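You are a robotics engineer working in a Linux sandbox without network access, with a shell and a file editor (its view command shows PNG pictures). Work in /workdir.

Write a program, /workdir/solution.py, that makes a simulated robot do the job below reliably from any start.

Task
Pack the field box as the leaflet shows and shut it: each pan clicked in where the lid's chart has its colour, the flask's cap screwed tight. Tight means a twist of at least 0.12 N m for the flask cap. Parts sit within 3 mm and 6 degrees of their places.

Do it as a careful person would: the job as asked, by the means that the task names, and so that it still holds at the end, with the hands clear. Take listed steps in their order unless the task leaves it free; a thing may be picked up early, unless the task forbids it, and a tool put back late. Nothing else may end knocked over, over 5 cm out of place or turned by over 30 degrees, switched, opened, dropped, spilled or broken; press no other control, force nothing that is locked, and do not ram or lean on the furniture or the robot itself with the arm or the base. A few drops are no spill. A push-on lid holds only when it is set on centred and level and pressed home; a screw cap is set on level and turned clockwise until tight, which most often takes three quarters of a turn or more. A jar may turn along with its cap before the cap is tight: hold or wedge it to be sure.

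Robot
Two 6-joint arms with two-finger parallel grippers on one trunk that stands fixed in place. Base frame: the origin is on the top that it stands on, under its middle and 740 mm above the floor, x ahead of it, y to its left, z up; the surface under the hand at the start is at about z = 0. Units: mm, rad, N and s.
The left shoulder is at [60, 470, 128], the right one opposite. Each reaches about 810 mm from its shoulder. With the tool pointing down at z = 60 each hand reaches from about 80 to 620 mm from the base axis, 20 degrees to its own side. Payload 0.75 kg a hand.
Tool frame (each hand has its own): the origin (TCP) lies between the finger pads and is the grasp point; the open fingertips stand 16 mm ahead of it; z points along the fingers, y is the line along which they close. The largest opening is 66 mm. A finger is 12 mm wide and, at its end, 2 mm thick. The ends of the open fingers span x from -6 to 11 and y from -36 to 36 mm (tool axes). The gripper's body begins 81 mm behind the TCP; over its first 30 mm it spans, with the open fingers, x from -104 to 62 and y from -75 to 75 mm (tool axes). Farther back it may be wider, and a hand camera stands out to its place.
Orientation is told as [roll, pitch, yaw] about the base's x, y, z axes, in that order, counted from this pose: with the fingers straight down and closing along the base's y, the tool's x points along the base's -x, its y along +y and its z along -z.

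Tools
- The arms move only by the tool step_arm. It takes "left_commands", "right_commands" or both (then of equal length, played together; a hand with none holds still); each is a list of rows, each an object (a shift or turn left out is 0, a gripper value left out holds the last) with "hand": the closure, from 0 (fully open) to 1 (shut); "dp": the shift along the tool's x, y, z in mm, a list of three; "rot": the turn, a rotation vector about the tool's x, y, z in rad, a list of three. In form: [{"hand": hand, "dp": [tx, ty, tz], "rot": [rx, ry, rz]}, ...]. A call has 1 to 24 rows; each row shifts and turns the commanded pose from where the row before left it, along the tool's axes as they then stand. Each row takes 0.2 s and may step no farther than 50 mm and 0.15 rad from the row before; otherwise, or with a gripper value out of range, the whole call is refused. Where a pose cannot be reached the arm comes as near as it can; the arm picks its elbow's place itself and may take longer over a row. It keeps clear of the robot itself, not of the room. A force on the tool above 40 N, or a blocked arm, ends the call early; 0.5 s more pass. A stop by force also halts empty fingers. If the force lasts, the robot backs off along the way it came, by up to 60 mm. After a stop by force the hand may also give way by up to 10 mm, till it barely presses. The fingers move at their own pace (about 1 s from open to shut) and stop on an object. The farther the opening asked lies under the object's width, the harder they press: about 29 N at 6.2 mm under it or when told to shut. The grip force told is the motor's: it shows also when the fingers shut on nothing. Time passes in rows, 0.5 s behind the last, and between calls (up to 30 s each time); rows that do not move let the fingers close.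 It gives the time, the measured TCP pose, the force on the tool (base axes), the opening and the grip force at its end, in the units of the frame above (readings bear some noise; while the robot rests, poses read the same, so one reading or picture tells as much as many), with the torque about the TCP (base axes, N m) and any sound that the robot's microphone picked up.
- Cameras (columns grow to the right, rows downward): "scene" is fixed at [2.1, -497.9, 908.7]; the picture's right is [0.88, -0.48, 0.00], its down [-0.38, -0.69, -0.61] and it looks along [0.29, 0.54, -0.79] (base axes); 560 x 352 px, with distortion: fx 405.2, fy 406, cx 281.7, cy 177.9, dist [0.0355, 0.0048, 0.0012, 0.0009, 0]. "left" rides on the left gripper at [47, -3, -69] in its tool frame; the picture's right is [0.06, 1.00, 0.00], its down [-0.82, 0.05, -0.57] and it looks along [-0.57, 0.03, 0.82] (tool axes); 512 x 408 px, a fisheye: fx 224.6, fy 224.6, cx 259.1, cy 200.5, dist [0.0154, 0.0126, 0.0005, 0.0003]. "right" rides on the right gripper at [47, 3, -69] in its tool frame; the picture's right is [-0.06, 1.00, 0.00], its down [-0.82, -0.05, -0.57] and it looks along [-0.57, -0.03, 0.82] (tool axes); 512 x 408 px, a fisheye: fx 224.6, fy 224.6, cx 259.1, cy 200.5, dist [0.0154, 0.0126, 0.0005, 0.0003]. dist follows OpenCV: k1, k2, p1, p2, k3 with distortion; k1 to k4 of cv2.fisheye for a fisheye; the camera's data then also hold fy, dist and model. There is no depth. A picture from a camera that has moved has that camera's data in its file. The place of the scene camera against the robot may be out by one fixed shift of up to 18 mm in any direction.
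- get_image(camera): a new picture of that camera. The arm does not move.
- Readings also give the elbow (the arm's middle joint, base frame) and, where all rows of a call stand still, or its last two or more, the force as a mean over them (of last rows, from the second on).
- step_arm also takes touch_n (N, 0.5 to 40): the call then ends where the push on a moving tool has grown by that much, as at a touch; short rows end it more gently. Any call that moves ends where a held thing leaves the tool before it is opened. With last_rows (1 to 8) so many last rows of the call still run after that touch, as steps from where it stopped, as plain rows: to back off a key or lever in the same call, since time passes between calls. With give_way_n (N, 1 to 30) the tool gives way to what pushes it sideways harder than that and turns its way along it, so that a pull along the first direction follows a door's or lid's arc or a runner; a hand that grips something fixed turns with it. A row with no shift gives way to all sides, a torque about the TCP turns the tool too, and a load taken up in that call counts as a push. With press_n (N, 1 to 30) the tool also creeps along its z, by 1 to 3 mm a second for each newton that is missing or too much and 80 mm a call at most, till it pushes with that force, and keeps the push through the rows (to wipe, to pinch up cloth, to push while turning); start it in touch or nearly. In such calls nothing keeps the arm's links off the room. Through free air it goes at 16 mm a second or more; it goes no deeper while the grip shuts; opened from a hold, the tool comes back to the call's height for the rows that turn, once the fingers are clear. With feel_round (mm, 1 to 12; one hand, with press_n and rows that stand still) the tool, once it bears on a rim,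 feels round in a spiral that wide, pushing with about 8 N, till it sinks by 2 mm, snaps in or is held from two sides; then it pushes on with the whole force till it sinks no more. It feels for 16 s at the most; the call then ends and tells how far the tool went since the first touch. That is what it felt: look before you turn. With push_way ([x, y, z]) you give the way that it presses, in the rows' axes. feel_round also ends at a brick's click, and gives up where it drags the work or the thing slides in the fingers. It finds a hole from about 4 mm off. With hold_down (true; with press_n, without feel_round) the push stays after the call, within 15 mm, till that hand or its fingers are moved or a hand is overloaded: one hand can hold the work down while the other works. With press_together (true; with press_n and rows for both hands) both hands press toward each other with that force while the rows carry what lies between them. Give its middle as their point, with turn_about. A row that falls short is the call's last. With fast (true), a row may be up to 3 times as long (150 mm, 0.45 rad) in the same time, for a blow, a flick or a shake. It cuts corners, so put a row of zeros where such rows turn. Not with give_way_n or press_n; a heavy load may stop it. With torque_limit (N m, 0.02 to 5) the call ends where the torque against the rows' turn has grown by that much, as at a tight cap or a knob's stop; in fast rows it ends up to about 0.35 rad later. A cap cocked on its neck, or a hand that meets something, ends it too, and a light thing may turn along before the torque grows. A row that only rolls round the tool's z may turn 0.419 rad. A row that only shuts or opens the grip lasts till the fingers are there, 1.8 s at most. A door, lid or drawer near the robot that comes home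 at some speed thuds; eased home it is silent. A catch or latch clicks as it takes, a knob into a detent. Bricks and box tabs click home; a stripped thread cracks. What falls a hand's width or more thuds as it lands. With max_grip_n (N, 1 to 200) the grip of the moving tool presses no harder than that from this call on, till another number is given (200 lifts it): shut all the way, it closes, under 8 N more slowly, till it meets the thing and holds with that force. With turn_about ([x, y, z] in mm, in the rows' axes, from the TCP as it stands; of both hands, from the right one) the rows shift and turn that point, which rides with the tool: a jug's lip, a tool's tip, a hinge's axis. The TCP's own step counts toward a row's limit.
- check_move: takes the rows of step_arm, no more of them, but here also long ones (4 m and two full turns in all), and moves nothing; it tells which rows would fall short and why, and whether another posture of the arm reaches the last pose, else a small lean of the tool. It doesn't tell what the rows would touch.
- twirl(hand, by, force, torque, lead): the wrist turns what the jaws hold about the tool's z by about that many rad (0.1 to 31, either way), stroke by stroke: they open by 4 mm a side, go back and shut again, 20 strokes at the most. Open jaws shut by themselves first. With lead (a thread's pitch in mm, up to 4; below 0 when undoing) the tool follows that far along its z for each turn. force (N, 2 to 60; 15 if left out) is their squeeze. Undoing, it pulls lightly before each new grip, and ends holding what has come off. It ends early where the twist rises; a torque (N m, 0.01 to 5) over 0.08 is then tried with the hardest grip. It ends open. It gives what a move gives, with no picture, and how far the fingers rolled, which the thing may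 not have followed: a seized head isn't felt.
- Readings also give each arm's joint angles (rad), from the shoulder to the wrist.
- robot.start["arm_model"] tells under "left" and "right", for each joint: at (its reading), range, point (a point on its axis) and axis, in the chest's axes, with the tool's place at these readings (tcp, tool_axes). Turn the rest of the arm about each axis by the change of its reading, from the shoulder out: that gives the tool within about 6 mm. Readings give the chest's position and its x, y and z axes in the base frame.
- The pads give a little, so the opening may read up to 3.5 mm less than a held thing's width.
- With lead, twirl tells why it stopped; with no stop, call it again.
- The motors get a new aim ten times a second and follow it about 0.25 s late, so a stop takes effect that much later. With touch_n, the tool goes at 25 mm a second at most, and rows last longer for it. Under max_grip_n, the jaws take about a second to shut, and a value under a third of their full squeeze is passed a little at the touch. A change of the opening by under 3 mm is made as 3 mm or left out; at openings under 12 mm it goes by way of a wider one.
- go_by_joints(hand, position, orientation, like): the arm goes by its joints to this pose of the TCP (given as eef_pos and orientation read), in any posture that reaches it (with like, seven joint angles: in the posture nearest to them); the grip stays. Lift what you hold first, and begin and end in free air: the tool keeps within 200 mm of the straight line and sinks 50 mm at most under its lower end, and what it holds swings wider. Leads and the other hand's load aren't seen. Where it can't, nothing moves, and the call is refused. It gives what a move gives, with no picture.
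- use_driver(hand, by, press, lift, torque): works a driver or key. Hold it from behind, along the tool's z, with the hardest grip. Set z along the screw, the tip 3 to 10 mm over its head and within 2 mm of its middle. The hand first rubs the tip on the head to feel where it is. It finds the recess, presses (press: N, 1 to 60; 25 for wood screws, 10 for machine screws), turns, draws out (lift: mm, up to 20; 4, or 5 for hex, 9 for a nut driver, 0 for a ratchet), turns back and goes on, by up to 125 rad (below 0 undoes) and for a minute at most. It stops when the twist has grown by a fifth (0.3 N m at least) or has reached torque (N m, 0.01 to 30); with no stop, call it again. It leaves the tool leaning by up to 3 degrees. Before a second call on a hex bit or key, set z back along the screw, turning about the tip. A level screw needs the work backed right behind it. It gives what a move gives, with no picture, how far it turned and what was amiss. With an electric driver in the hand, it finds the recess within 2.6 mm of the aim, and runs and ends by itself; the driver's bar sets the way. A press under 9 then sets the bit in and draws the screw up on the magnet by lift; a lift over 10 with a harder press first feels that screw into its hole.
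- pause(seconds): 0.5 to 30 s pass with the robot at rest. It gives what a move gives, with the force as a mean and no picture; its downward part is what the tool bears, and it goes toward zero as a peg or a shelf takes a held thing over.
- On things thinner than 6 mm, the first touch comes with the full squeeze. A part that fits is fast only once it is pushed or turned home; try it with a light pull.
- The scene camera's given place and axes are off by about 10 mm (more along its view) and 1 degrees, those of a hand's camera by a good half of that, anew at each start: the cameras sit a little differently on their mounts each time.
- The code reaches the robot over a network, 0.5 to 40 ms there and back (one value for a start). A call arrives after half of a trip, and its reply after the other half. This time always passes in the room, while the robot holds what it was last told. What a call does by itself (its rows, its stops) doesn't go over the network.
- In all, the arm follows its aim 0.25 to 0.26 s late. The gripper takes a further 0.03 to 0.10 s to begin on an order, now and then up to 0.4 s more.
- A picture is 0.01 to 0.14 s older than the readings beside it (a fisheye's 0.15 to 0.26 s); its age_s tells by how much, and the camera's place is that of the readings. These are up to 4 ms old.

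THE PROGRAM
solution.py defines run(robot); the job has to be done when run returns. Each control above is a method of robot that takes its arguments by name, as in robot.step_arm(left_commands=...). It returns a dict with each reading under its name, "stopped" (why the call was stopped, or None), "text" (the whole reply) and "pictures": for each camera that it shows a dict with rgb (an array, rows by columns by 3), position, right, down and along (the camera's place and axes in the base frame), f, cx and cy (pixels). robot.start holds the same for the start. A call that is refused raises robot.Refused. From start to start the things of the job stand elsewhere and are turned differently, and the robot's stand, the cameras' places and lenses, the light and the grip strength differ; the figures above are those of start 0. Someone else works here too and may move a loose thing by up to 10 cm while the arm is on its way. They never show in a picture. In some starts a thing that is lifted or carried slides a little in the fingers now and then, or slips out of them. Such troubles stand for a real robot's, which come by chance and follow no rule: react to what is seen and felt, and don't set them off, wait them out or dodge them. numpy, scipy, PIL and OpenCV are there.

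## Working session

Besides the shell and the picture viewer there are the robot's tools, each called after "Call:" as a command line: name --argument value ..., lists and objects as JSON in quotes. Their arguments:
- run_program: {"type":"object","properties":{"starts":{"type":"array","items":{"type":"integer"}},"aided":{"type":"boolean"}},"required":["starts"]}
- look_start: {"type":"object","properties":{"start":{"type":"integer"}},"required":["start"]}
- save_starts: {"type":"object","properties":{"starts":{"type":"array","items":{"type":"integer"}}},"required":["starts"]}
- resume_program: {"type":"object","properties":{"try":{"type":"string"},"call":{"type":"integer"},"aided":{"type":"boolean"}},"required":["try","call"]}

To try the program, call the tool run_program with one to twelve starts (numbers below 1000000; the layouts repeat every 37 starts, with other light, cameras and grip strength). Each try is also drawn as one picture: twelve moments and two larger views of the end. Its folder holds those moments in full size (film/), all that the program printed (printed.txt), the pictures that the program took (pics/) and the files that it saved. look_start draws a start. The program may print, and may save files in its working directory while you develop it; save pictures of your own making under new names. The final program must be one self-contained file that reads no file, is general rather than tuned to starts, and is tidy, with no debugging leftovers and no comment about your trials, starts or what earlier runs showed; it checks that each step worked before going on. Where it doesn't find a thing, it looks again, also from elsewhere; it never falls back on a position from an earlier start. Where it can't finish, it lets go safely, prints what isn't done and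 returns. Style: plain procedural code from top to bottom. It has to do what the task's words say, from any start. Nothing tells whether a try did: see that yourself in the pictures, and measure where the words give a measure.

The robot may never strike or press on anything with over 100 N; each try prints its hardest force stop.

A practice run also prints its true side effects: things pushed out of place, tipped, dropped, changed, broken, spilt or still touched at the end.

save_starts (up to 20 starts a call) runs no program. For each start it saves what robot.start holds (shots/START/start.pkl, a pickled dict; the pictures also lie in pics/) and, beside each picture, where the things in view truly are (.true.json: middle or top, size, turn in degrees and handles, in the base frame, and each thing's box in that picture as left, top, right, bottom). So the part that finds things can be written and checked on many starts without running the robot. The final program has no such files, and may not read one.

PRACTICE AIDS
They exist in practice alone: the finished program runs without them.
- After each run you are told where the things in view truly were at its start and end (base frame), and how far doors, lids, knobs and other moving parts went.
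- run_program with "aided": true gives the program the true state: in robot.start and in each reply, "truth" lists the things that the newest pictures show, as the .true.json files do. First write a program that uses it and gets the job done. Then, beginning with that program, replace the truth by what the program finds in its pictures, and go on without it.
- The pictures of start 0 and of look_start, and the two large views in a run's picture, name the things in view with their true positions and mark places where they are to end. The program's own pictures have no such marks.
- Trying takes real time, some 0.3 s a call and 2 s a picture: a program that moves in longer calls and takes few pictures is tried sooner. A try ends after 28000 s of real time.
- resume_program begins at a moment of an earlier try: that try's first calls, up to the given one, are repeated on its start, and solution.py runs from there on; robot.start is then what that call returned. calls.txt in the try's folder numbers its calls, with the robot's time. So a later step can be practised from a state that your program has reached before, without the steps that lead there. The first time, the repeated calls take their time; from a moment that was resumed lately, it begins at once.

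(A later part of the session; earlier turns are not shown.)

```bash
cd /workdir; cat fin.sh mk.sh; wc -l src/*; cat tmp/drops.py
```

```text
# final build: no dev lines, no devlog
cat src/[a-h]_*.py | grep -v '#dev$' > solution.py
cat src/[a-h]_*.py devlog.py "$@" > solution.py
   297 src/a_math.py
   258 src/a_parts.py
   486 src/b_vision.py
   290 src/c_plan.py
   223 src/d_motion.py
   142 src/e_survey.py
   306 src/f_handle.py
   156 src/g_close.py
   129 src/h_job.py
  2287 total

def drop(name, ground, theta, axis, height, rng):
    if place_of(name) is None: search_for(name)
    solids, grips, T = round_part(name), grips_of(name), place_of(name)
    takes = []
    for hand, (index, grip) in itertools.product(HANDS, enumerate(grips)):
        if grip["across"] == (32, 22)[axis] and np.allclose(grip["G"], grip["start"]) and abs(grip["G"][0, 3]) < 5 and grip["cost"] < 10:
            c = way_in(hand, name, T, grip["start"], grip["span"] + 9, solids)[0]
            if c < 4: takes.append((hand, index))
    others = obstacles([name])
    for _ in range(9000):
        if not takes: break
        hand, index = takes[rng.integers(len(takes))]
        p = np.array([rng.uniform(150, 400), rng.uniform(-150, 380), 0])
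        if support(p) != ground: continue
        if distances(np.array([[p[0], p[1], 100]]), [s for s in others if s[0] in ("lid", "base")])[0] < 39: continue
        R = rot_z(rng.uniform(0, 2 * PI)) @ (rot_x, rot_y)[axis](theta * rng.choice([-1, 1]))
        X = pose(R, p + [0, 0, ground + height]) @ pose(t=(0, 0, -6.5))
        P = X @ grips[index]["G"]
        if not within_reach(hand, P) or not within_reach(hand, raised(P, 10)): continue
        if clearances(hand, [joints_for(hand, P)], hand_points(45), others).min() < 20: continue
        if not grasp(hand, name, grips[index]):
            return False
        travel(hand, P)
        let_go(hand)
        W["fallen"].add(name); mark_missing(name, tips(hand)[:3, 3])
        note("dropped", name, ground, theta, axis, height, p)
        return True
    note("no drop", name)
    return True


def run(robot):
    begin(robot)
    rng = np.random.default_rng(int(abs(robot.start["left_eef_pos"][0]) * 10))
    attempt("s", survey, 3)
    for name in W["chart"]:
        note("=====", name)
        p = (rng.choice([0, 4, 5, 5]), rng.choice([0, 0.5, 0.9, 1.2]), int(rng.random() < 0.3), rng.choice([60, 90, 130, 190]))
        with contextlib.suppress(Defeat):
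            attempt(name, lambda: drop(name, *p, rng), 3)
            pack(name)
    print([n for n in PANS if n not in W["boxed"]])
    view_box("left", 0, -30)
```

```bash
cd /workdir; sed -i 's/for name in W\["chart"\]:/for name in list(W["chart"])[:5]:/; s/rng.choice(\[60, 90, 130, 190\])/rng.choice([50, 70, 90])/; s/rng.choice(\[0, 0.5, 0.9, 1.2\])/rng.choice([0.5, 0.9, 1.2])/' tmp/drops.py; sh mk.sh tmp/drops.py; python3 -c "import ast;ast.parse(open('solution.py').read())"; cat src/h_job.py
```

```text
# ----------------------------------------------------------------- the job

def regroup():
    """After a trouble: takes the hands out of tight places, and lays down what they hold."""
    for hand in HANDS:
        held = W[hand]["held"]
        if not held and opening_of(hand) > 5:
            set_fingers(hand, opening_of(hand) + 8 * (W["reply"][hand + "_gripper_force"] > 3))
        if tips(hand)[2, 3] < 40:
            back_off(hand, 15, obstacles(["table", "floor"]))
        if held:
            lay_down(hand, itertools.islice(free_spots(held[0]), 400))
    return True


def attempt(what, action, tries):
    """Repeats an action until it has worked, and sorts things out after each trouble."""
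    troubled = False
    for _ in range(tries):
        try:
            if troubled:
                regroup()
                troubled = False
            if action():
                return
        except Trouble as trouble:
            print("%s: %s" % (what, trouble))
            note("TROUBLE", what, trouble)  #dev
            troubled = True
    raise Defeat


def move_part(name):
    """Takes a part one step nearer to its seat. Returns whether it sits there."""
    ways = {name, *TOPPLED.get(name, ())}
    if ways.isdisjoint(W["loose"]):
        if W["sweeps"].count(name) > 4:
            raise Defeat
        search_for(name)
    name = ways.intersection(W["loose"]).pop()
    hand, index, spot = plan_move(name)
    try:
        if not grasp(hand, name, grips_of(name)[index]):
            return False
        if spot is not None:
            lay_down(hand, itertools.chain([spot], itertools.islice(free_spots(name), 160)))
            return False
        return put_in(hand)
    except Trouble:
        W["failed"][name, hand, index] = W["failed"].get((name, hand, index), 0) + 1.5
        raise


def begin(robot):
    W.clear()
    W.update(robot=robot, reply=robot.start, state=np.zeros(21),
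             spread=np.diag(np.r_[ARM_SPREAD, ARM_SPREAD, 1, 1, 1] ** 2), lid=None, tight=False, trays=[], rests=None,
             seats={name: part["seat"] for name, part in PARTS.items()},
             boxed={}, loose={}, hint=None, wrong={}, sweeps=[], fallen=PARTS.keys() - KIT, failed={}, sounds=[],
             chance=np.random.default_rng(0))
    for hand in HANDS:
        W[hand] = {"aim": read_pose(hand, robot.start), "sag": np.zeros(6), "play": PLAY, "shy": 0,
                   "held": None, "across": 0}


def pack(name):
    """Puts a part into its place, unless it is there."""
    if name not in W["boxed"]:
        attempt(name, lambda: move_part(name), 14)


def look_closely(name):
    """Checks a packed part from a hand that stands ready to take it."""
    seat = W["boxed"].pop(name)
    W["loose"][name] = box_pose() @ seat
    hand, index, _ = plan_move(name)
    go_over(hand, name, grips_of(name)[index])
    del W["loose"][name]
    W["boxed"][name] = seat
    check_seat(name, *see_box(hand, seat), 3.0)


def look_over():
    """Checks that the parts which merely lie in their places are still there, from close by if in doubt."""
    hand = nearest_hand(apply(box_pose(), [60, 0, 0])[:2])
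    set_fingers(hand, OPEN_WIDTH)
    view, box = view_box(hand, 40, -30)
    lying = [name for name in W["boxed"] if name not in PANS + ["cap"]]
    for name in [name for name in lying if not sits(name, view, box, 3.5)]:
        look_closely(name)
    return True


def pack_box():
    """The leaflet's steps, in their order."""
    attempt("looking round", survey, 3)
    names = W["chart"] + ["flask", "cap", "sponge", "tube", "brush", "eraser", "insert"]
    for name in names:
        note("=====", name)  #dev
        if name == "cap":
            W["seats"]["cap"] = raised(W["boxed"]["flask"], CAP_ON)
        pack(name)
        if name == "cap":
            attempt(name, screw_cap, 3)
    note("=====", "lid")  #dev
    attempt("box", look_over, 3)
    for name in names:
        pack(name)
    attempt("lid", shut_lid, 3)


def run(robot):
    begin(robot)
    try:
        pack_box()
    except Defeat:
        with contextlib.suppress(Defeat):
            attempt("letting go", regroup, 3)
    for hand in HANDS:
        with contextlib.suppress(Trouble):
            park(hand)
    undone = ["packing the " + name for name in KIT if name not in W["boxed"]]
    if not W["tight"]:
        undone.append("screwing the cap tight")
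    if W["lid"] != 0:
        undone.append("shutting the lid")
    print("Not done: " + ", ".join(undone) if undone else "The box is packed and shut.")
```

```bash
cd /workdir; cat src/e_survey.py; cat src/c_plan.py
```

```text
# ------------------------------------------------------------ looking round

SIDE = {"left": 1, "right": -1}
HIGH = 210.0


def down_at(x, y, z, yaw=0.0):
    return pose(rot_z(yaw) @ DOWN, (x, y, z))


def park(hand):
    """Takes a hand out of the other's way."""
    if SIDE[hand] * tips(hand)[1, 3] < 350 or tips(hand)[2, 3] < 150:
        travel(hand, down_at(260, SIDE[hand] * 420, HIGH))


def nearest_hand(place):
    return min(HANDS, key=lambda hand: norm(place - SHOULDER[hand][:2]))


def call_on(hand):
    park(HANDS[1 - HANDS.index(hand)])


def look_from(hand, x, y, z=HIGH, turn=0.0):
    """A picture from above a point, or from as near to there as the arm can get, with the wrist turned."""
    call_on(hand)
    points, solids = carried_points(hand), obstacles()
    for share, more in itertools.product((0, 0.15, 0.3, 0.5), (0, 0.5, -0.5, 1, -1)):
        toward = np.array([x + share * (260 - x), y + share * (SIDE[hand] * 100 - y)]) - SHOULDER[hand][:2]
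        place = SHOULDER[hand][:2] + unit(toward) * np.clip(norm(toward), 230, np.sqrt(585 ** 2 - (z + 88) ** 2))
        T = down_at(*place, z, np.arctan2(toward[1], toward[0]) + turn + more)
        if within_reach(hand, T) and clearances(hand, [joints_for(hand, T)], points, solids)[0] > 0:
            break
    travel(hand, T)
    return look(hand)


def spot_parts(view, names, seen):
    """Adds the parts that a picture shows better than those before it to `seen`."""
    for name in names:
        if seen.get(name, (0,))[0] < 0.9:
            plan = map_of(view, camera_in(view)[:3, 3], 220, max(16, PARTS[name]["level"] + 2))
            seen[name] = max(seen.get(name, (0.6, None)), find_part(view, plan, name), key=first)


def search_for(name):
    """Looks for a part from above: first where it was missed, then all over the table. It may have toppled."""
    names, seen = [name, *(TOPPLED.get(name, ()) if name in W["fallen"] else ())], {}
    places = [np.array([x, y]) for y in (330, -330, 150, -130, 20, 480, -480) for x in (190, 370)]
    if W["hint"] is not None:
        places = [W["hint"]] + sorted(places, key=lambda place: norm(place - W["hint"]))
    for place, turn in itertools.product(places, (0.9, -0.9)):
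        spot_parts(look_from(nearest_hand(place), *place, HIGH, turn), names, seen)
        found = max(names, key=lambda way: seen[way][0])
        if seen[found][0] > 0.75:
            break
    else:
        W["sweeps"].append(name)
    note("search", found, [round(float(q), 2) for q, _ in seen.values()], None if seen[found][1] is None else to_vector(seen[found][1]) * DEG, truth(name))  #dev
    if seen[found][1] is None:
        W["wrong"].clear()
        W["fallen"].add(name)
        raise Trouble("the %s was not found" % name)
    W["loose"][found] = seen[found][1]


def read_chart(views):
    """The pan for each socket as the lid's chart has it, or None while a patch has not been seen.

    Each picture comes with the lid's pose in its camera's frame.
    """
    scores = np.zeros((len(CHART), len(PANS)))
    for view, lid in views:
        for k, middle in enumerate(CHART):
            patch = grid(-9, 9, -12, 12, spacing=3) + middle
            paper = grid(21, 23, -12, 12, spacing=3) * [np.copysign(1, -middle[0]), 1, 1] + middle
            colours = [sample(balanced(view), project(view["lens"], apply(lid, points)))
                       [in_sight(view, np.eye(4), apply(lid, points))] for points in (patch, paper)]
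            if len(colours[0]) > 30 and len(colours[1]) > 8:
                rgb = np.median(colours[0], 0) / np.median(colours[1], 0)
                scores[k] = np.maximum(scores[k], [likeness(rgb, 1, PARTS[name]["colour"]) for name in PANS])
    sockets, pans = linear_sum_assignment(-scores)
    note("chart", scores[sockets, pans], pans)  #dev
    return [PANS[k] for k in pans] if scores[sockets, pans].min() > 0.3 else None


def locate_box(hand):
    """Searches for the box from above, all round the table's middle. Returns the picture and its pose."""
    places = [(250, 30), (180, 90), (320, 100), (200, -40)]
    for x, y in [W["state"][18:20]] * (W["lid"] is not None) + places:
        view = look_from(hand, x, y)
        lid, W["lid"] = W["lid"], LID_OPEN
        box = find_box(view, (x, y), np.radians(np.arange(0, 360, 2.5)))
        if box is not None:
            return view, box
        W["lid"] = lid
    raise Trouble("the box was not found")


def view_box(hand, u, v, turn=0.0):
    """Looks at the box from above a point of it. Returns the picture and the box's pose in it."""
    view = look_from(hand, *apply(box_pose(), [u, v, 0])[:2], 185, turn)
    box = find_box(view)
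    return locate_box(hand) if box is None else (view, box)


def survey():
    """Finds the box, the trays and the parts. Reads the order of the pans from the lid's chart."""
    robot, views = W["robot"], {}
    for hand in HANDS:
        side = SIDE[hand]
        views[hand] = [look_from(hand, x, side * 310, turn=side * turn) for x, turn in ((200, 0.85), (360, 0.5))]
        find_mount(hand, [view_of(hand, robot.start["pictures"][hand], robot.start)] + views[hand])
    locate_box("left")
    pictures = []
    for u, v, turn in ((-70, -40, 0.9), (70, -40, -0.9), (0, -70, 0), (-50, -70, -1.4), (50, -70, 1.4),
                       (0, -20, 1.4), (0, -20, -1.4), (0, -40, 2.5), (0, -40, -2.5)):
        view, box = view_box("left", u, v, turn)
        pictures.append((view, inv(camera_in(view)) @ box @ inv(box_pose()) @ lid_pose(W["lid"])))
        W["chart"] = read_chart(pictures)
        if W["chart"] and len(pictures) > 1:
            break
    else:
        raise Trouble("the lid's chart could not be read")
    W["seats"].update(zip(W["chart"], PAN_SOCKETS))
    for u in (70, -70):
        view_box("right", u, -30)
    W["trays"] = [T for score, T in (max(map(search_tray, views[hand]), key=first) for hand in HANDS) if score > 0.1]
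    seen = {}
    for view in views["left"] + views["right"]:
        spot_parts(view, KIT, seen)
    W["loose"] = {name: T for name, (_, T) in seen.items() if T is not None}
    note("survey", W["state"], {k: (round(float(q), 2), None if T is None else T[:3, 3]) for k, (q, T) in seen.items()})  #dev
    for name in KIT:
        if name not in W["loose"]:
            with contextlib.suppress(Trouble):
                search_for(name)
    W["rests"] = W["loose"].get("brush")
    return True


# ---------------------------------------------------------------- planning

OPEN_WIDTH, PAD_MIDDLE, REACH, RELAY_COST = 66.0, 3.5, 599.0, 7.0
EXITS = np.vstack([[0, 0, 35], ring(0, 0, 30, 30, 8)[:, :3], ring(0, 0, 20, 55, 8)[:, :3]])


def shell(x0, x1, y0, y1, z0, z1, spacing=14):
    points = grid(x0, x1, y0, y1, z0, z1, spacing)
    return points[(np.isclose(points, [x0, y0, z0]) | np.isclose(points, [x1, y1, z1])).any(1)]


# The fingers' rail, the two cameras, the motor and the wrist.
HAND_BODY = np.vstack([shell(-20, 20, -76, 76, -113, -88), grid(-20, 20, -76, 76, -88, -88, 8),
                       shell(38, 62, -16, 16, -108, -80), shell(-116, -58, -21, 21, -155, -108),
                       shell(-58, 25, -30, 30, -150, -113, 20), shell(-35, 35, -35, 35, -240, -150, 24)])
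# Heights and radii of the zone round an arm's base that the robot does not send the hand into.
KEEP_OUT = ([0, 35, 70, 110], [77, 115, 117, 75])


@functools.lru_cache(maxsize=64)
def hand_points(opening, fine=False):
    """Points on the fingers and the gripper's body, in the frame of the fingertips. No pin fits between fine ones."""
    points = [HAND_BODY]
    for h in [*(range(0, 45, 3) if fine else (0, 3, 7, 12, 18, 25, 33, 42)), 52, 63, 75]:
        k, spacing = min(h, 63), 4 if fine and h < 45 else 5 + h / 4
        rim = grid(-1 - 0.4 * k, 9.5 + 0.35 * k, opening / 2 + 0.09 * k, opening / 2 + 2 + 0.43 * k, -h, -h, spacing)
        points += [rim, rim * [1, -1, 1]]
    return np.vstack(points)


def obstacles(skip=()):
    """All that an arm has to keep clear of, but for the things named."""
    solids, box = furniture(), box_pose()
    if W["lid"] is not None:
        solids += [(name, T, half + 3) for name, T, half in lid_solids()]
        solids += [solid("floor", box, -133, 133, -73, 73, 0, 7)]
        solids += [solid("box", box, *block) for block in (
            (-133, 133, -73, -70, 0, 13), (-133, 133, 70, 78, 0, 15), (-133, -130, -73, 73, 0, 13),
            (130, 133, -73, 73, 0, 13), (25, 31, 11.5, 17.5, 0, 31), (-123.5, -117.5, 11.5, 17.5, 0, 31),
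            (25, 28, -61, -44, 0, 17), (-119, -116, -61, -44, 0, 17),
            (-20.5, -14.5, -61.5, -43.5, 0, 16), (-76.5, -70.5, -61.5, -43.5, 0, 16))]
    for name in [*W["loose"], *W["boxed"]]:
        solids += part_solids(name, place_of(name))
    return [s for s in solids if s[0] not in skip]


def distances(cloud, solids):
    """How near each point is to a solid, up to 40 mm."""
    least = np.full(len(cloud), 40.0)
    low, high = cloud.min(0), cloud.max(0)
    for _, T, half in solids:
        extent = abs(T[:3, :3]) @ half + 40
        if (T[:3, 3] + extent > low).all() and (T[:3, 3] - extent < high).all():
            outside = abs((cloud - T[:3, 3]) @ T[:3, :3]) - half
            least = np.minimum(least, norm(np.maximum(outside, 0), axis=1) + np.minimum(outside.max(1), 0))
    return least


def room_at_base(hand, q, points):
    """How far points of the hand, where the robot reckons them to be, are outside that zone."""
    cloud = apply(forward(SHOULDER[hand], q - offsets(hand)), points)
    radii = norm((cloud - SHOULDER[hand])[:, :2], axis=1)
    return (radii - np.interp(cloud[:, 2], *KEEP_OUT)).min() - W[hand]["shy"]


def clearances(hand, angles, points, solids):
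    """For each set of joint angles, how near the points on the hand and the forearm come to a solid."""
    rooms = []
    for q in angles:
        elbow, wrist, T = arm_points(shoulder_of(hand), q)
        cloud = np.vstack([apply(T, points), np.linspace(elbow, wrist, 12) - [0, 0, 28]])
        low = cloud[:, 2] < T[2, 3] + 45
        rooms.append(min(room_at_base(hand, q, points),
                         *(distances(half, solids).min() for half in (cloud[low], cloud[~low]) if len(half))))
    return np.array(rooms)


def stretch(hand, T):
    return norm(apply(T, [0, 0, -WRIST_TO_TCP - TCP_TO_TIP]) - shoulder_of(hand))


def within_limits(hand, q):
    return np.clip(q, JOINT_LOW + offsets(hand), JOINT_HIGH + offsets(hand))


def within_reach(hand, T):
    q = joints_for(hand, T)
    return stretch(hand, T) < REACH and (q == within_limits(hand, q)).all()


def part_points(name):
    x, y, z = np.array(PARTS[name]["size"]) / [2, 2, 1]
    return shell(-x, x, -y, y, 0, z, 11)


def rise_of(name):
    """How far the hand goes straight up from a part's place before it may go sideways."""
    part = PARTS[name]
    return max(part["entry"] + 8, part["size"][2] - part["hold"] + 5)


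def way_out(hand, start, points, solids, room=6):
    """How awkward it is to get from a tight pose to a roomy one, and that pose."""
    best = (np.inf, None)
    for shift in EXITS:
        way = [shifted(start, share * shift) for share in (0.3, 0.65, 1)]
        if within_reach(hand, way[-1]):
            rooms = clearances(hand, [joints_for(hand, P) for P in way], points, solids)
            lack = max(0, *([min(room, 6), 10, 18] - rooms))
            if rooms.min() > min(0, room):
                best = min(best, (lack ** 2 / 30 + norm(shift[:2]) / 200, way[-1]), key=first)
            if lack == 0:
                break
    return best


def way_in(hand, name, T, G, opening, solids):
    """How awkward it is to come down to a part at T with the grip G, and the roomy pose to come from.

    A wall between the fingers, which they might pinch with the part, counts heavily.
    """
    poses = [raised(T @ G, share * rise_of(name)) for share in (0.05, 0.5, 1)]
    if not all(within_reach(hand, P) for P in poses):
        return np.inf, None
    room = clearances(hand, [joints_for(hand, P) for P in poses], hand_points(opening, True), solids).min()
    if room < -2.5:
        return np.inf, None
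    points = np.vstack([hand_points(opening), apply(inv(G), part_points(name))])
    cost, gate = way_out(hand, poses[-1], points, solids, room)
    swept = apply(T @ G, grid(PAD_MIDDLE, PAD_MIDDLE, -opening / 2, opening / 2, 2, 2, 2))
    pinch = max(0, 1 - distances(swept, [s for s in solids if s[0] in ("tray", "box")]).min())
    cost += max(0, 6 - room) ** 2 / 8 + 6 * max(0, 0.5 - room) + 15 * pinch
    return cost + (max(0, stretch(hand, poses[0]) - 560) / 22) ** 2, gate


@functools.lru_cache(maxsize=None)
def grips_of(name):
    """The ways to hold a part, the plainest first.

    G is the pose of the fingertips in the part's frame and `across` the part's width between them.
    They come down at `start` to a width of `span`; where that is askew, the part turns as they close.
    `laid` is the pose in which the part is laid down: a toppled pan is tipped, if the grip allows that.
    """
    part, grips = PARTS[name], []
    for (axis, place, across, cost, skew), lean, roll, lift in itertools.product(
            [(*grip, 0) for grip in part["grips"]] + part.get("askew", []),
            np.radians([0, 10, -10, 20, -20, 30, -30, 37, -37]), np.radians([0, 15, -15]), (0, 3)):
        if roll and (across > 20 or abs(lean) > 0.4) or (roll or lift) and (skew or name == "brush"):
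            continue
        height = part["hold"] + lift + 4 * abs(np.sin(lean)) + abs(np.sin(roll)) * (across / 2 - 2)
        cost += (lean / 0.25) ** 2 + (roll / 0.15) ** 2 + lift * (2 if name == "tube" else 1)
        span = min(OPEN_WIDTH - 9, round(across / abs(np.cos(skew)) + 20 * abs(np.tan(skew))))
        for yaw in np.arange(0, 2 * PI, PI / 6 if name == "cap" else PI) + (1 - axis) * PI / 2:
            G, start = (pose(rot_z(yaw + more) @ DOWN @ rot_x(roll) @ rot_y(lean), (place, 0, height))
                        @ pose(t=(-PAD_MIDDLE, 0, 0)) for more in (0, skew))
            grips.append({"cost": cost, "G": G, "across": across, "start": start, "span": span, "laid": np.eye(4)})
            if "tipped" in part:
                can_tip = axis == 0 and apply(part["tipped"] @ G, HAND_BODY)[:, 2].min() > 15
                grips[-1].update({"laid": part["tipped"]} if can_tip else {"cost": cost + 2 * RELAY_COST})
    return sorted(grips, key=lambda grip: grip["cost"])


def seats_of(name):
    """The poses in the box's frame in which a part is rightly packed."""
    turns = PARTS[name]["turns"]
    return [W["seats"][name] @ flat(0, 0, 2 * PI * k / turns) for k in range(turns)]


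def round_part(name):
    """The obstacles to taking or putting a part: all but itself and what it lies on."""
    under = {"brush": ["rests"], "cap": ["flask"] if "flask" in W["boxed"] else []}
    return obstacles([name, "table", "floor"] + under.get(name, []))


def wrist_cost(hand, a, b):
    return 0.15 * abs(joints_for(hand, a)[5] - joints_for(hand, b)[5])


def best_seat(hand, name, G, across, start, solids):
    """The cost and the seat of the best way to pack a part that is held with the grip G."""
    return min(((way_in(hand, name, box_pose() @ seat, G, across + 5, solids)[0]
                 + wrist_cost(hand, start, box_pose() @ seat @ G), seat) for seat in seats_of(name)), key=first)


def free_spots(name):
    """Poses in which a part can be laid down in the open, those between the arms first."""
    solids, points = obstacles((name, "table")), part_points(name)
    spots = sorted(grid(90, 450, -390, 390, spacing=30),
                   key=lambda p: max(norm(p[:2] - SHOULDER[hand][:2]) for hand in HANDS) + max(0, 160 - p[0]))
    for spot in spots:
        for yaw in np.arange(0, 2 * PI / min(2, PARTS[name]["turns"]), PI / 4):
            T = flat(*spot[:2], yaw, support(spot))
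            if distances(apply(T, points), solids).min() > (14 if name in KIT else 35):
                yield T


def plan_move(name):
    """The hand to take a part with, the number of its grip, and the spot to lay it down on for a better grip.

    The spot is None if the part can go straight to its seat. A toppled pan has no seat, and only needs a spot.
    """
    def at_spot(cost, hand, index):
        grip = grips[index]
        return cost + way_in(hand, name, spot @ grip["laid"], grip["G"], grip["across"] + 9, solids)[0], hand, index

    T, solids, grips = place_of(name), round_part(name), grips_of(name)
    takes, puts, best = [], [], (np.inf,)
    for hand, (index, grip) in itertools.product(HANDS, enumerate(grips)):
        if grip["cost"] < best[0]:
            take, put = way_in(hand, name, T, grip["start"], grip["span"] + 9, solids)[0], np.inf
            take += W["failed"].get((name, hand, index), 0)
            if grip["cost"] < 7 and name in KIT:
                put = best_seat(hand, name, grip["G"], grip["across"], T @ grip["G"], solids)[0]
            takes.append((grip["cost"] + take, hand, index))
            puts.append((grip["cost"] + put, hand, index))
            best = min(best, (grip["cost"] + take + put, hand, index, None), key=first)
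    takes, puts = (sorted(way for way in ways if way[0] < np.inf)[:6] for ways in (takes, puts))
    puts = puts if name in KIT else takes
    direct = best  #dev
    for spot in itertools.islice(free_spots(name), 160 if takes and puts else 0):
        if best[0] < takes[0][0] + puts[0][0] + RELAY_COST + 1.5:
            break
        lay, lift = (min(at_spot(*way) for way in ways) for ways in (takes, puts))
        best = min(best, (lay[0] + lift[0] + RELAY_COST, *lay[1:], spot @ grips[lay[2]]["laid"]), key=first)
    note("plan", name, best[0], direct[0], best[1:3], to_vector(grips[best[2]]["start"]) if best[0] < np.inf else None, best[-1] if best[-1] is None or best[0] == np.inf else best[-1][:3, 3])  #dev
    if best[0] == np.inf:
        mark_missing(name, T[:3, 3])
        raise Trouble("no arm can take the %s to its place" % name)
    return best[1:]


def between(hand, a, b, stride):
    """Joint angles evenly spaced from a to b, with the hand's places about `stride` apart."""
    way = max(norm(pose_at(hand, a)[:3, 3] - pose_at(hand, b)[:3, 3]), abs(b - a)[[0, 3, 4, 5]].max() * 320,
              abs(b - a)[[1, 2]].max() * 150)
    return list(np.linspace(a, b, int(way / stride) + 2)[1:])


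def at_height(hand, q, height):
    """The joint angles with the fingertips raised to a height, drawn in if that is out of reach."""
    T = pose_at(hand, q)
    T = raised(T, max(0, height - T[2, 3]))
    inward = unit((shoulder_of(hand) - T[:3, 3]) * [1, 1, 0])
    while stretch(hand, T) > REACH - 4:
        T = shifted(T, 3 * inward)
    raised_angles = joints_for(hand, T)
    raised_angles[5] = q[5] + wrap(raised_angles[5] - q[5])
    return within_limits(hand, raised_angles)


def find_path(hand, start, goal, points, solids):
    """Joint angles that lead from start to goal clear of the solids, as low as they can, or None.

    Plain routes are tried first. If none is clear, the best of them is bent out of the way.
    """
    def path_of(stops, stride):
        return [q for a, b in zip(stops, stops[1:]) if abs(a - b).max() > 1e-3
                for q in between(hand, a, b, stride) + [b]]

    def lacks_on(stops):
        path = path_of(stops, 20) or [goal]
        places = np.array([pose_at(hand, q)[:3, 3] for q in path])
        wanted = np.min([room + 0.08 * norm(places - pose_at(hand, q)[:3, 3], axis=1) - 1.5
                         for q, room in zip((start, goal), ends)], 0)
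        return np.maximum(0, np.minimum(20, wanted) - clearances(hand, path, points, solids))

    def routes():
        for height in (55, 80, 120, 165, 200, 240):
            a, b = at_height(hand, start, height), at_height(hand, goal, height)
            for middle in ((a + b) / 2, np.r_[b[:5], a[5]], np.r_[a[:5], b[5]]):
                yield [start, a, middle, b, goal]
        for _ in range(200):
            bends = W["chance"].normal(size=(3, 6)) * [0.1, 0.1, 0.15, 0.1, 0.15, 0.4]
            bends *= (W["chance"].random((3, 1)) < 0.6) * min(1, 0.3 + lacks.max() / 20)
            yield [start, *within_limits(hand, best[1:4] + bends), goal]

    ends = np.minimum(20, clearances(hand, [start, goal], points, solids))
    if not lacks_on([start, goal]).any():
        return path_of([start, goal], 40)
    best, lacks = None, np.full(1, np.inf)
    for count, stops in enumerate(routes()):
        other = lacks_on(stops)
        if norm(other, 4) + 0.02 * len(other) < norm(lacks, 4) + 0.02 * len(lacks):
            best, lacks = stops, other
        if lacks.max() < max(0.3, 0.04 * count - 0.6):
            break
    note("path", count, lacks.max(), ends)  #dev
    return path_of(best, 40) if lacks.max() < 12 else None
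```

Call:
run_program --starts '[9]' --aided true

```text
start 9: the program ran to its end; ended at 670 s after 384 calls; force stops 0; side effects: none; picture: runs/057_start9/film.png
truly, at the start (base frame, mm): field box middle [221.0, 11.0, 16.0], turned 170.0 degrees; white gouache tube middle [391.0, 230.0, 12.0], turned -86.0 degrees; water flask middle [350.0, -195.0, 18.0], turned -95.0 degrees; pocket sponge middle [337.0, -344.0, 15.0], turned -90.0 degrees; pink eraser middle [390.0, 285.0, 12.0], turned 1.0 degrees; pocket brush middle [173.0, -256.0, 18.0], turned -95.0 degrees; mixing insert middle [249.0, -262.0, 10.0], turned -95.0 degrees; lemon pan middle [223.0, 227.0, 11.0], turned -97.0 degrees; tangerine pan middle [306.0, 284.0, 11.0], turned -85.0 degrees; vermilion pan middle [123.0, 254.0, 7.0], turned 165.0 degrees; opera pan middle [390.0, 341.0, 11.0], turned -95.0 degrees; mauve pan middle [305.0, 396.0, 11.0], turned -83.0 degrees; azure pan middle [307.0, 228.0, 11.0], turned -88.0 degrees; lagoon pan middle [221.0, 395.0, 11.0], turned -93.0 degrees; leaf green pan middle [306.0, 340.0, 11.0], turned -81.0 degrees; earth brown pan middle [389.0, 397.0, 11.0], turned -86.0 degrees
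truly, at the end (base frame, mm): field box middle [221.0, 11.0, 16.0], turned 170.0 degrees; white gouache tube middle [391.0, 231.0, 12.0], turned -87.0 degrees; water flask middle [350.0, -195.0, 18.0], turned -95.0 degrees; pocket sponge middle [337.0, -344.0, 15.0], turned -90.0 degrees; pink eraser middle [390.0, 285.0, 12.0], turned 1.0 degrees; pocket brush middle [173.0, -256.0, 18.0], turned -95.0 degrees; mixing insert middle [249.0, -262.0, 10.0], turned -95.0 degrees; lemon pan middle [312.0, -45.0, 12.0], turned -10.0 degrees; tangerine pan middle [286.0, -41.0, 12.0], turned 170.0 degrees; vermilion pan middle [259.0, -36.0, 12.0], turned -10.0 degrees; opera pan middle [233.0, -31.0, 12.0], turned -10.0 degrees; mauve pan middle [206.0, -27.0, 12.0], turned 170.0 degrees; azure pan middle [307.0, 228.0, 11.0], turned -88.0 degrees; lagoon pan middle [221.0, 395.0, 11.0], turned -93.0 degrees; lamp black pan middle [197.0, 325.0, 11.0], turned -48.0 degrees; flask cap middle [343.0, -270.0, 10.0], turned 85.0 degrees
lemon pan: the fingers did not close on the lemon pan as they should
['azure pan', 'lagoon pan', 'leaf green pan', 'earth brown pan', 'black pan']
```

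```bash
cd /workdir; grep -nE "=====|dropped|no drop|TROUBLE|search|^.{0,12}plan" runs/057_start9/log.txt | cut -c1-260
```

```text
24:  52.8 ===== lemon pan
32:  98.5 dropped lemon pan 5 0.90 0 90 [228.24  53.88   0.  ]
34: 105.3 search lemon pan on its side [0.6, 0.6, 0.79, 0.62] [204.71  10.95   5.18   0.     0.   -56.32] ([204.0, 9.0, 19.0], 80.0, 90, [8.0, 30.0], array([16.39,  4.92, 19.  ]))
35: 105.3 plan lemon pan on its side 7.00 inf ('right', 0) [ 0.    3.5  11.    2.22 -2.22 -0.  ] [300.   118.03   4.66]
39: 123.0 plan lemon pan on its side 7.00 inf ('right', 0) [ 0.    3.5  11.    2.22 -2.22 -0.  ] [300.   118.03   4.66]
59: 168.0 search lemon pan [1.0, 0.6, 0.6, 0.6] [296.47 102.91  -0.05   0.     0.     0.71] ([296.0, 101.0, 7.0], 90.0, 0, [0.0, 13.0], array([ -58.23, -101.66,    7.  ]))
60: 168.0 plan lemon pan 0.88 0.88 ('left', 3) [-0.   -3.45  6.09 -2.13 -2.13 -0.19] None
68: 181.9 TROUBLE lemon pan the fingers did not close on the lemon pan as they should
70: 188.6 search lemon pan [1.0, 0.6, 0.6, 0.6] [387.29  85.5   -0.05   0.     0.    -1.45] ([387.0, 84.0, 7.0], 89.0, 0, [0.0, 13.0], array([-150.8 , -100.72,    7.  ]))
71: 188.6 plan lemon pan 0.88 0.88 ('left', 4) [ 0.    3.45  7.3  -2.13  2.13  0.19] None
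106: 229.0 ===== tangerine pan
114: 244.5 dropped tangerine pan 4 0.50 0 70 [352.25 204.55   0.  ]
116: 247.9 search tangerine pan [0.99, 0.6, 0.6, 0.6] [356.95 204.31   4.04   0.     0.     9.1 ] ([356.0, 205.0, 11.0], -81.0, 0, [4.0, 17.0], array([ -99.26, -214.5 ,   11.  ]))
117: 247.9 plan tangerine pan 3.74 3.74 ('left', 3) [-0.   -3.45  6.09 -2.13 -2.13 -0.19] None
145: 285.5 ===== vermilion pan
155: 305.0 dropped vermilion pan 0 0.50 0 70 [200.36 109.9    0.  ]
157: 308.1 search vermilion pan upside down [0.6, 1.0, 0.6, 0.6] [167.89 119.26   0.16   0.     0.     8.15] ([168.0, 118.0, 7.0], -82.0, 180, [0.0, 13.0], array([ 70.78, -96.17,   7.  ]))
158: 308.1 plan vermilion pan upside down 12.40 inf ('left', 0) [ 0.    3.29  6.17  2.03 -2.03  0.36] [364.96 124.96  10.25]
175: 351.6 search vermilion pan on its side [0.6, 0.6, 0.79, 0.62] [365.9  127.94   0.11   0.     0.   -45.53] ([365.0, 127.0, 11.0], -135.0, 90, [0.0, 22.0], array([-121.67, -139.24,   11.  ]))
176: 351.6 plan vermilion pan on its side 7.55 inf ('left', 0) [ 0.    3.5  11.    2.22 -2.22 -0.  ] [300.   118.03   4.66]
179: 360.1 plan vermilion pan on its side 7.55 inf ('left', 0) [ 0.    3.5  11.    2.22 -2.22 -0.  ] [300.   118.03   4.66]
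196: 398.4 search vermilion pan [0.95, 0.6, 0.6, 0.6] [297.96 100.27   0.02   0.     0.   179.24] ([297.0, 100.0, 7.0], 90.0, 0, [0.0, 13.0], array([ -59.39, -100.85,    7.  ]))
197: 398.4 plan vermilion pan 0.38 0.38 ('left', 0) [ 0.    3.5   6.    2.22 -2.22 -0.  ] None
232: 436.8 ===== opera pan
242: 457.4 dropped opera pan 4 0.90 1 70 [268.51 347.57   0.  ]
244: 459.6 search opera pan on its end [0.6, 0.6, 0.6, 0.79] [210.67 362.38   4.03   0.     0.   171.84] ([210.0, 363.0, 20.0], 172.0, 90, [4.0, 36.0], array([  71.96, -344.74,   20.  ]))
245: 459.6 plan opera pan on its end 7.00 inf ('left', 0) [ 0.    3.5  21.    2.22 -2.22 -0.  ] [151.39 151.39   4.66]
248: 469.7 plan opera pan on its end 7.00 inf ('left', 0) [ 0.    3.5  21.    2.22 -2.22 -0.  ] [151.39 151.39   4.66]
264: 510.5 search opera pan [1.0, 0.6, 0.6, 0.6] [160.71 161.26   0.09   0.     0.    43.64] ([161.0, 159.0, 7.0], -46.0, 0, [0.0, 13.0], array([  84.79, -135.33,    7.  ]))
265: 510.5 plan opera pan 0.46 0.46 ('left', 0) [ 0.    3.5   6.    2.22 -2.22 -0.  ] None
300: 552.6 ===== mauve pan
309: 584.3 dropped mauve pan 4 1.20 0 90 [246.36 259.65   0.  ]
311: 592.2 search mauve pan on its side [0.6, 0.6, 0.79, 0.62] [237.97 259.79   3.9    0.     0.   106.85] ([239.0, 259.0, 15.0], -13.0, 90, [4.0, 26.0], array([  25.34, -247.36,   15.  ]))
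312: 592.2 plan mauve pan on its side 7.55 inf ('left', 0) [ 0.    3.5  11.    2.22 -2.22 -0.  ] [300.   118.03   4.66]
329: 633.9 search mauve pan [0.97, 0.6, 0.6, 0.6] [297.07 100.04   0.05   0.     0.    -0.09] ([298.0, 99.0, 7.0], -91.0, 0, [0.0, 13.0], array([ -60.55, -100.03,    7.  ]))
330: 633.9 plan mauve pan 0.62 0.62 ('left', 1) [-0.   -3.5   6.    2.22  2.22  0.  ] None
```

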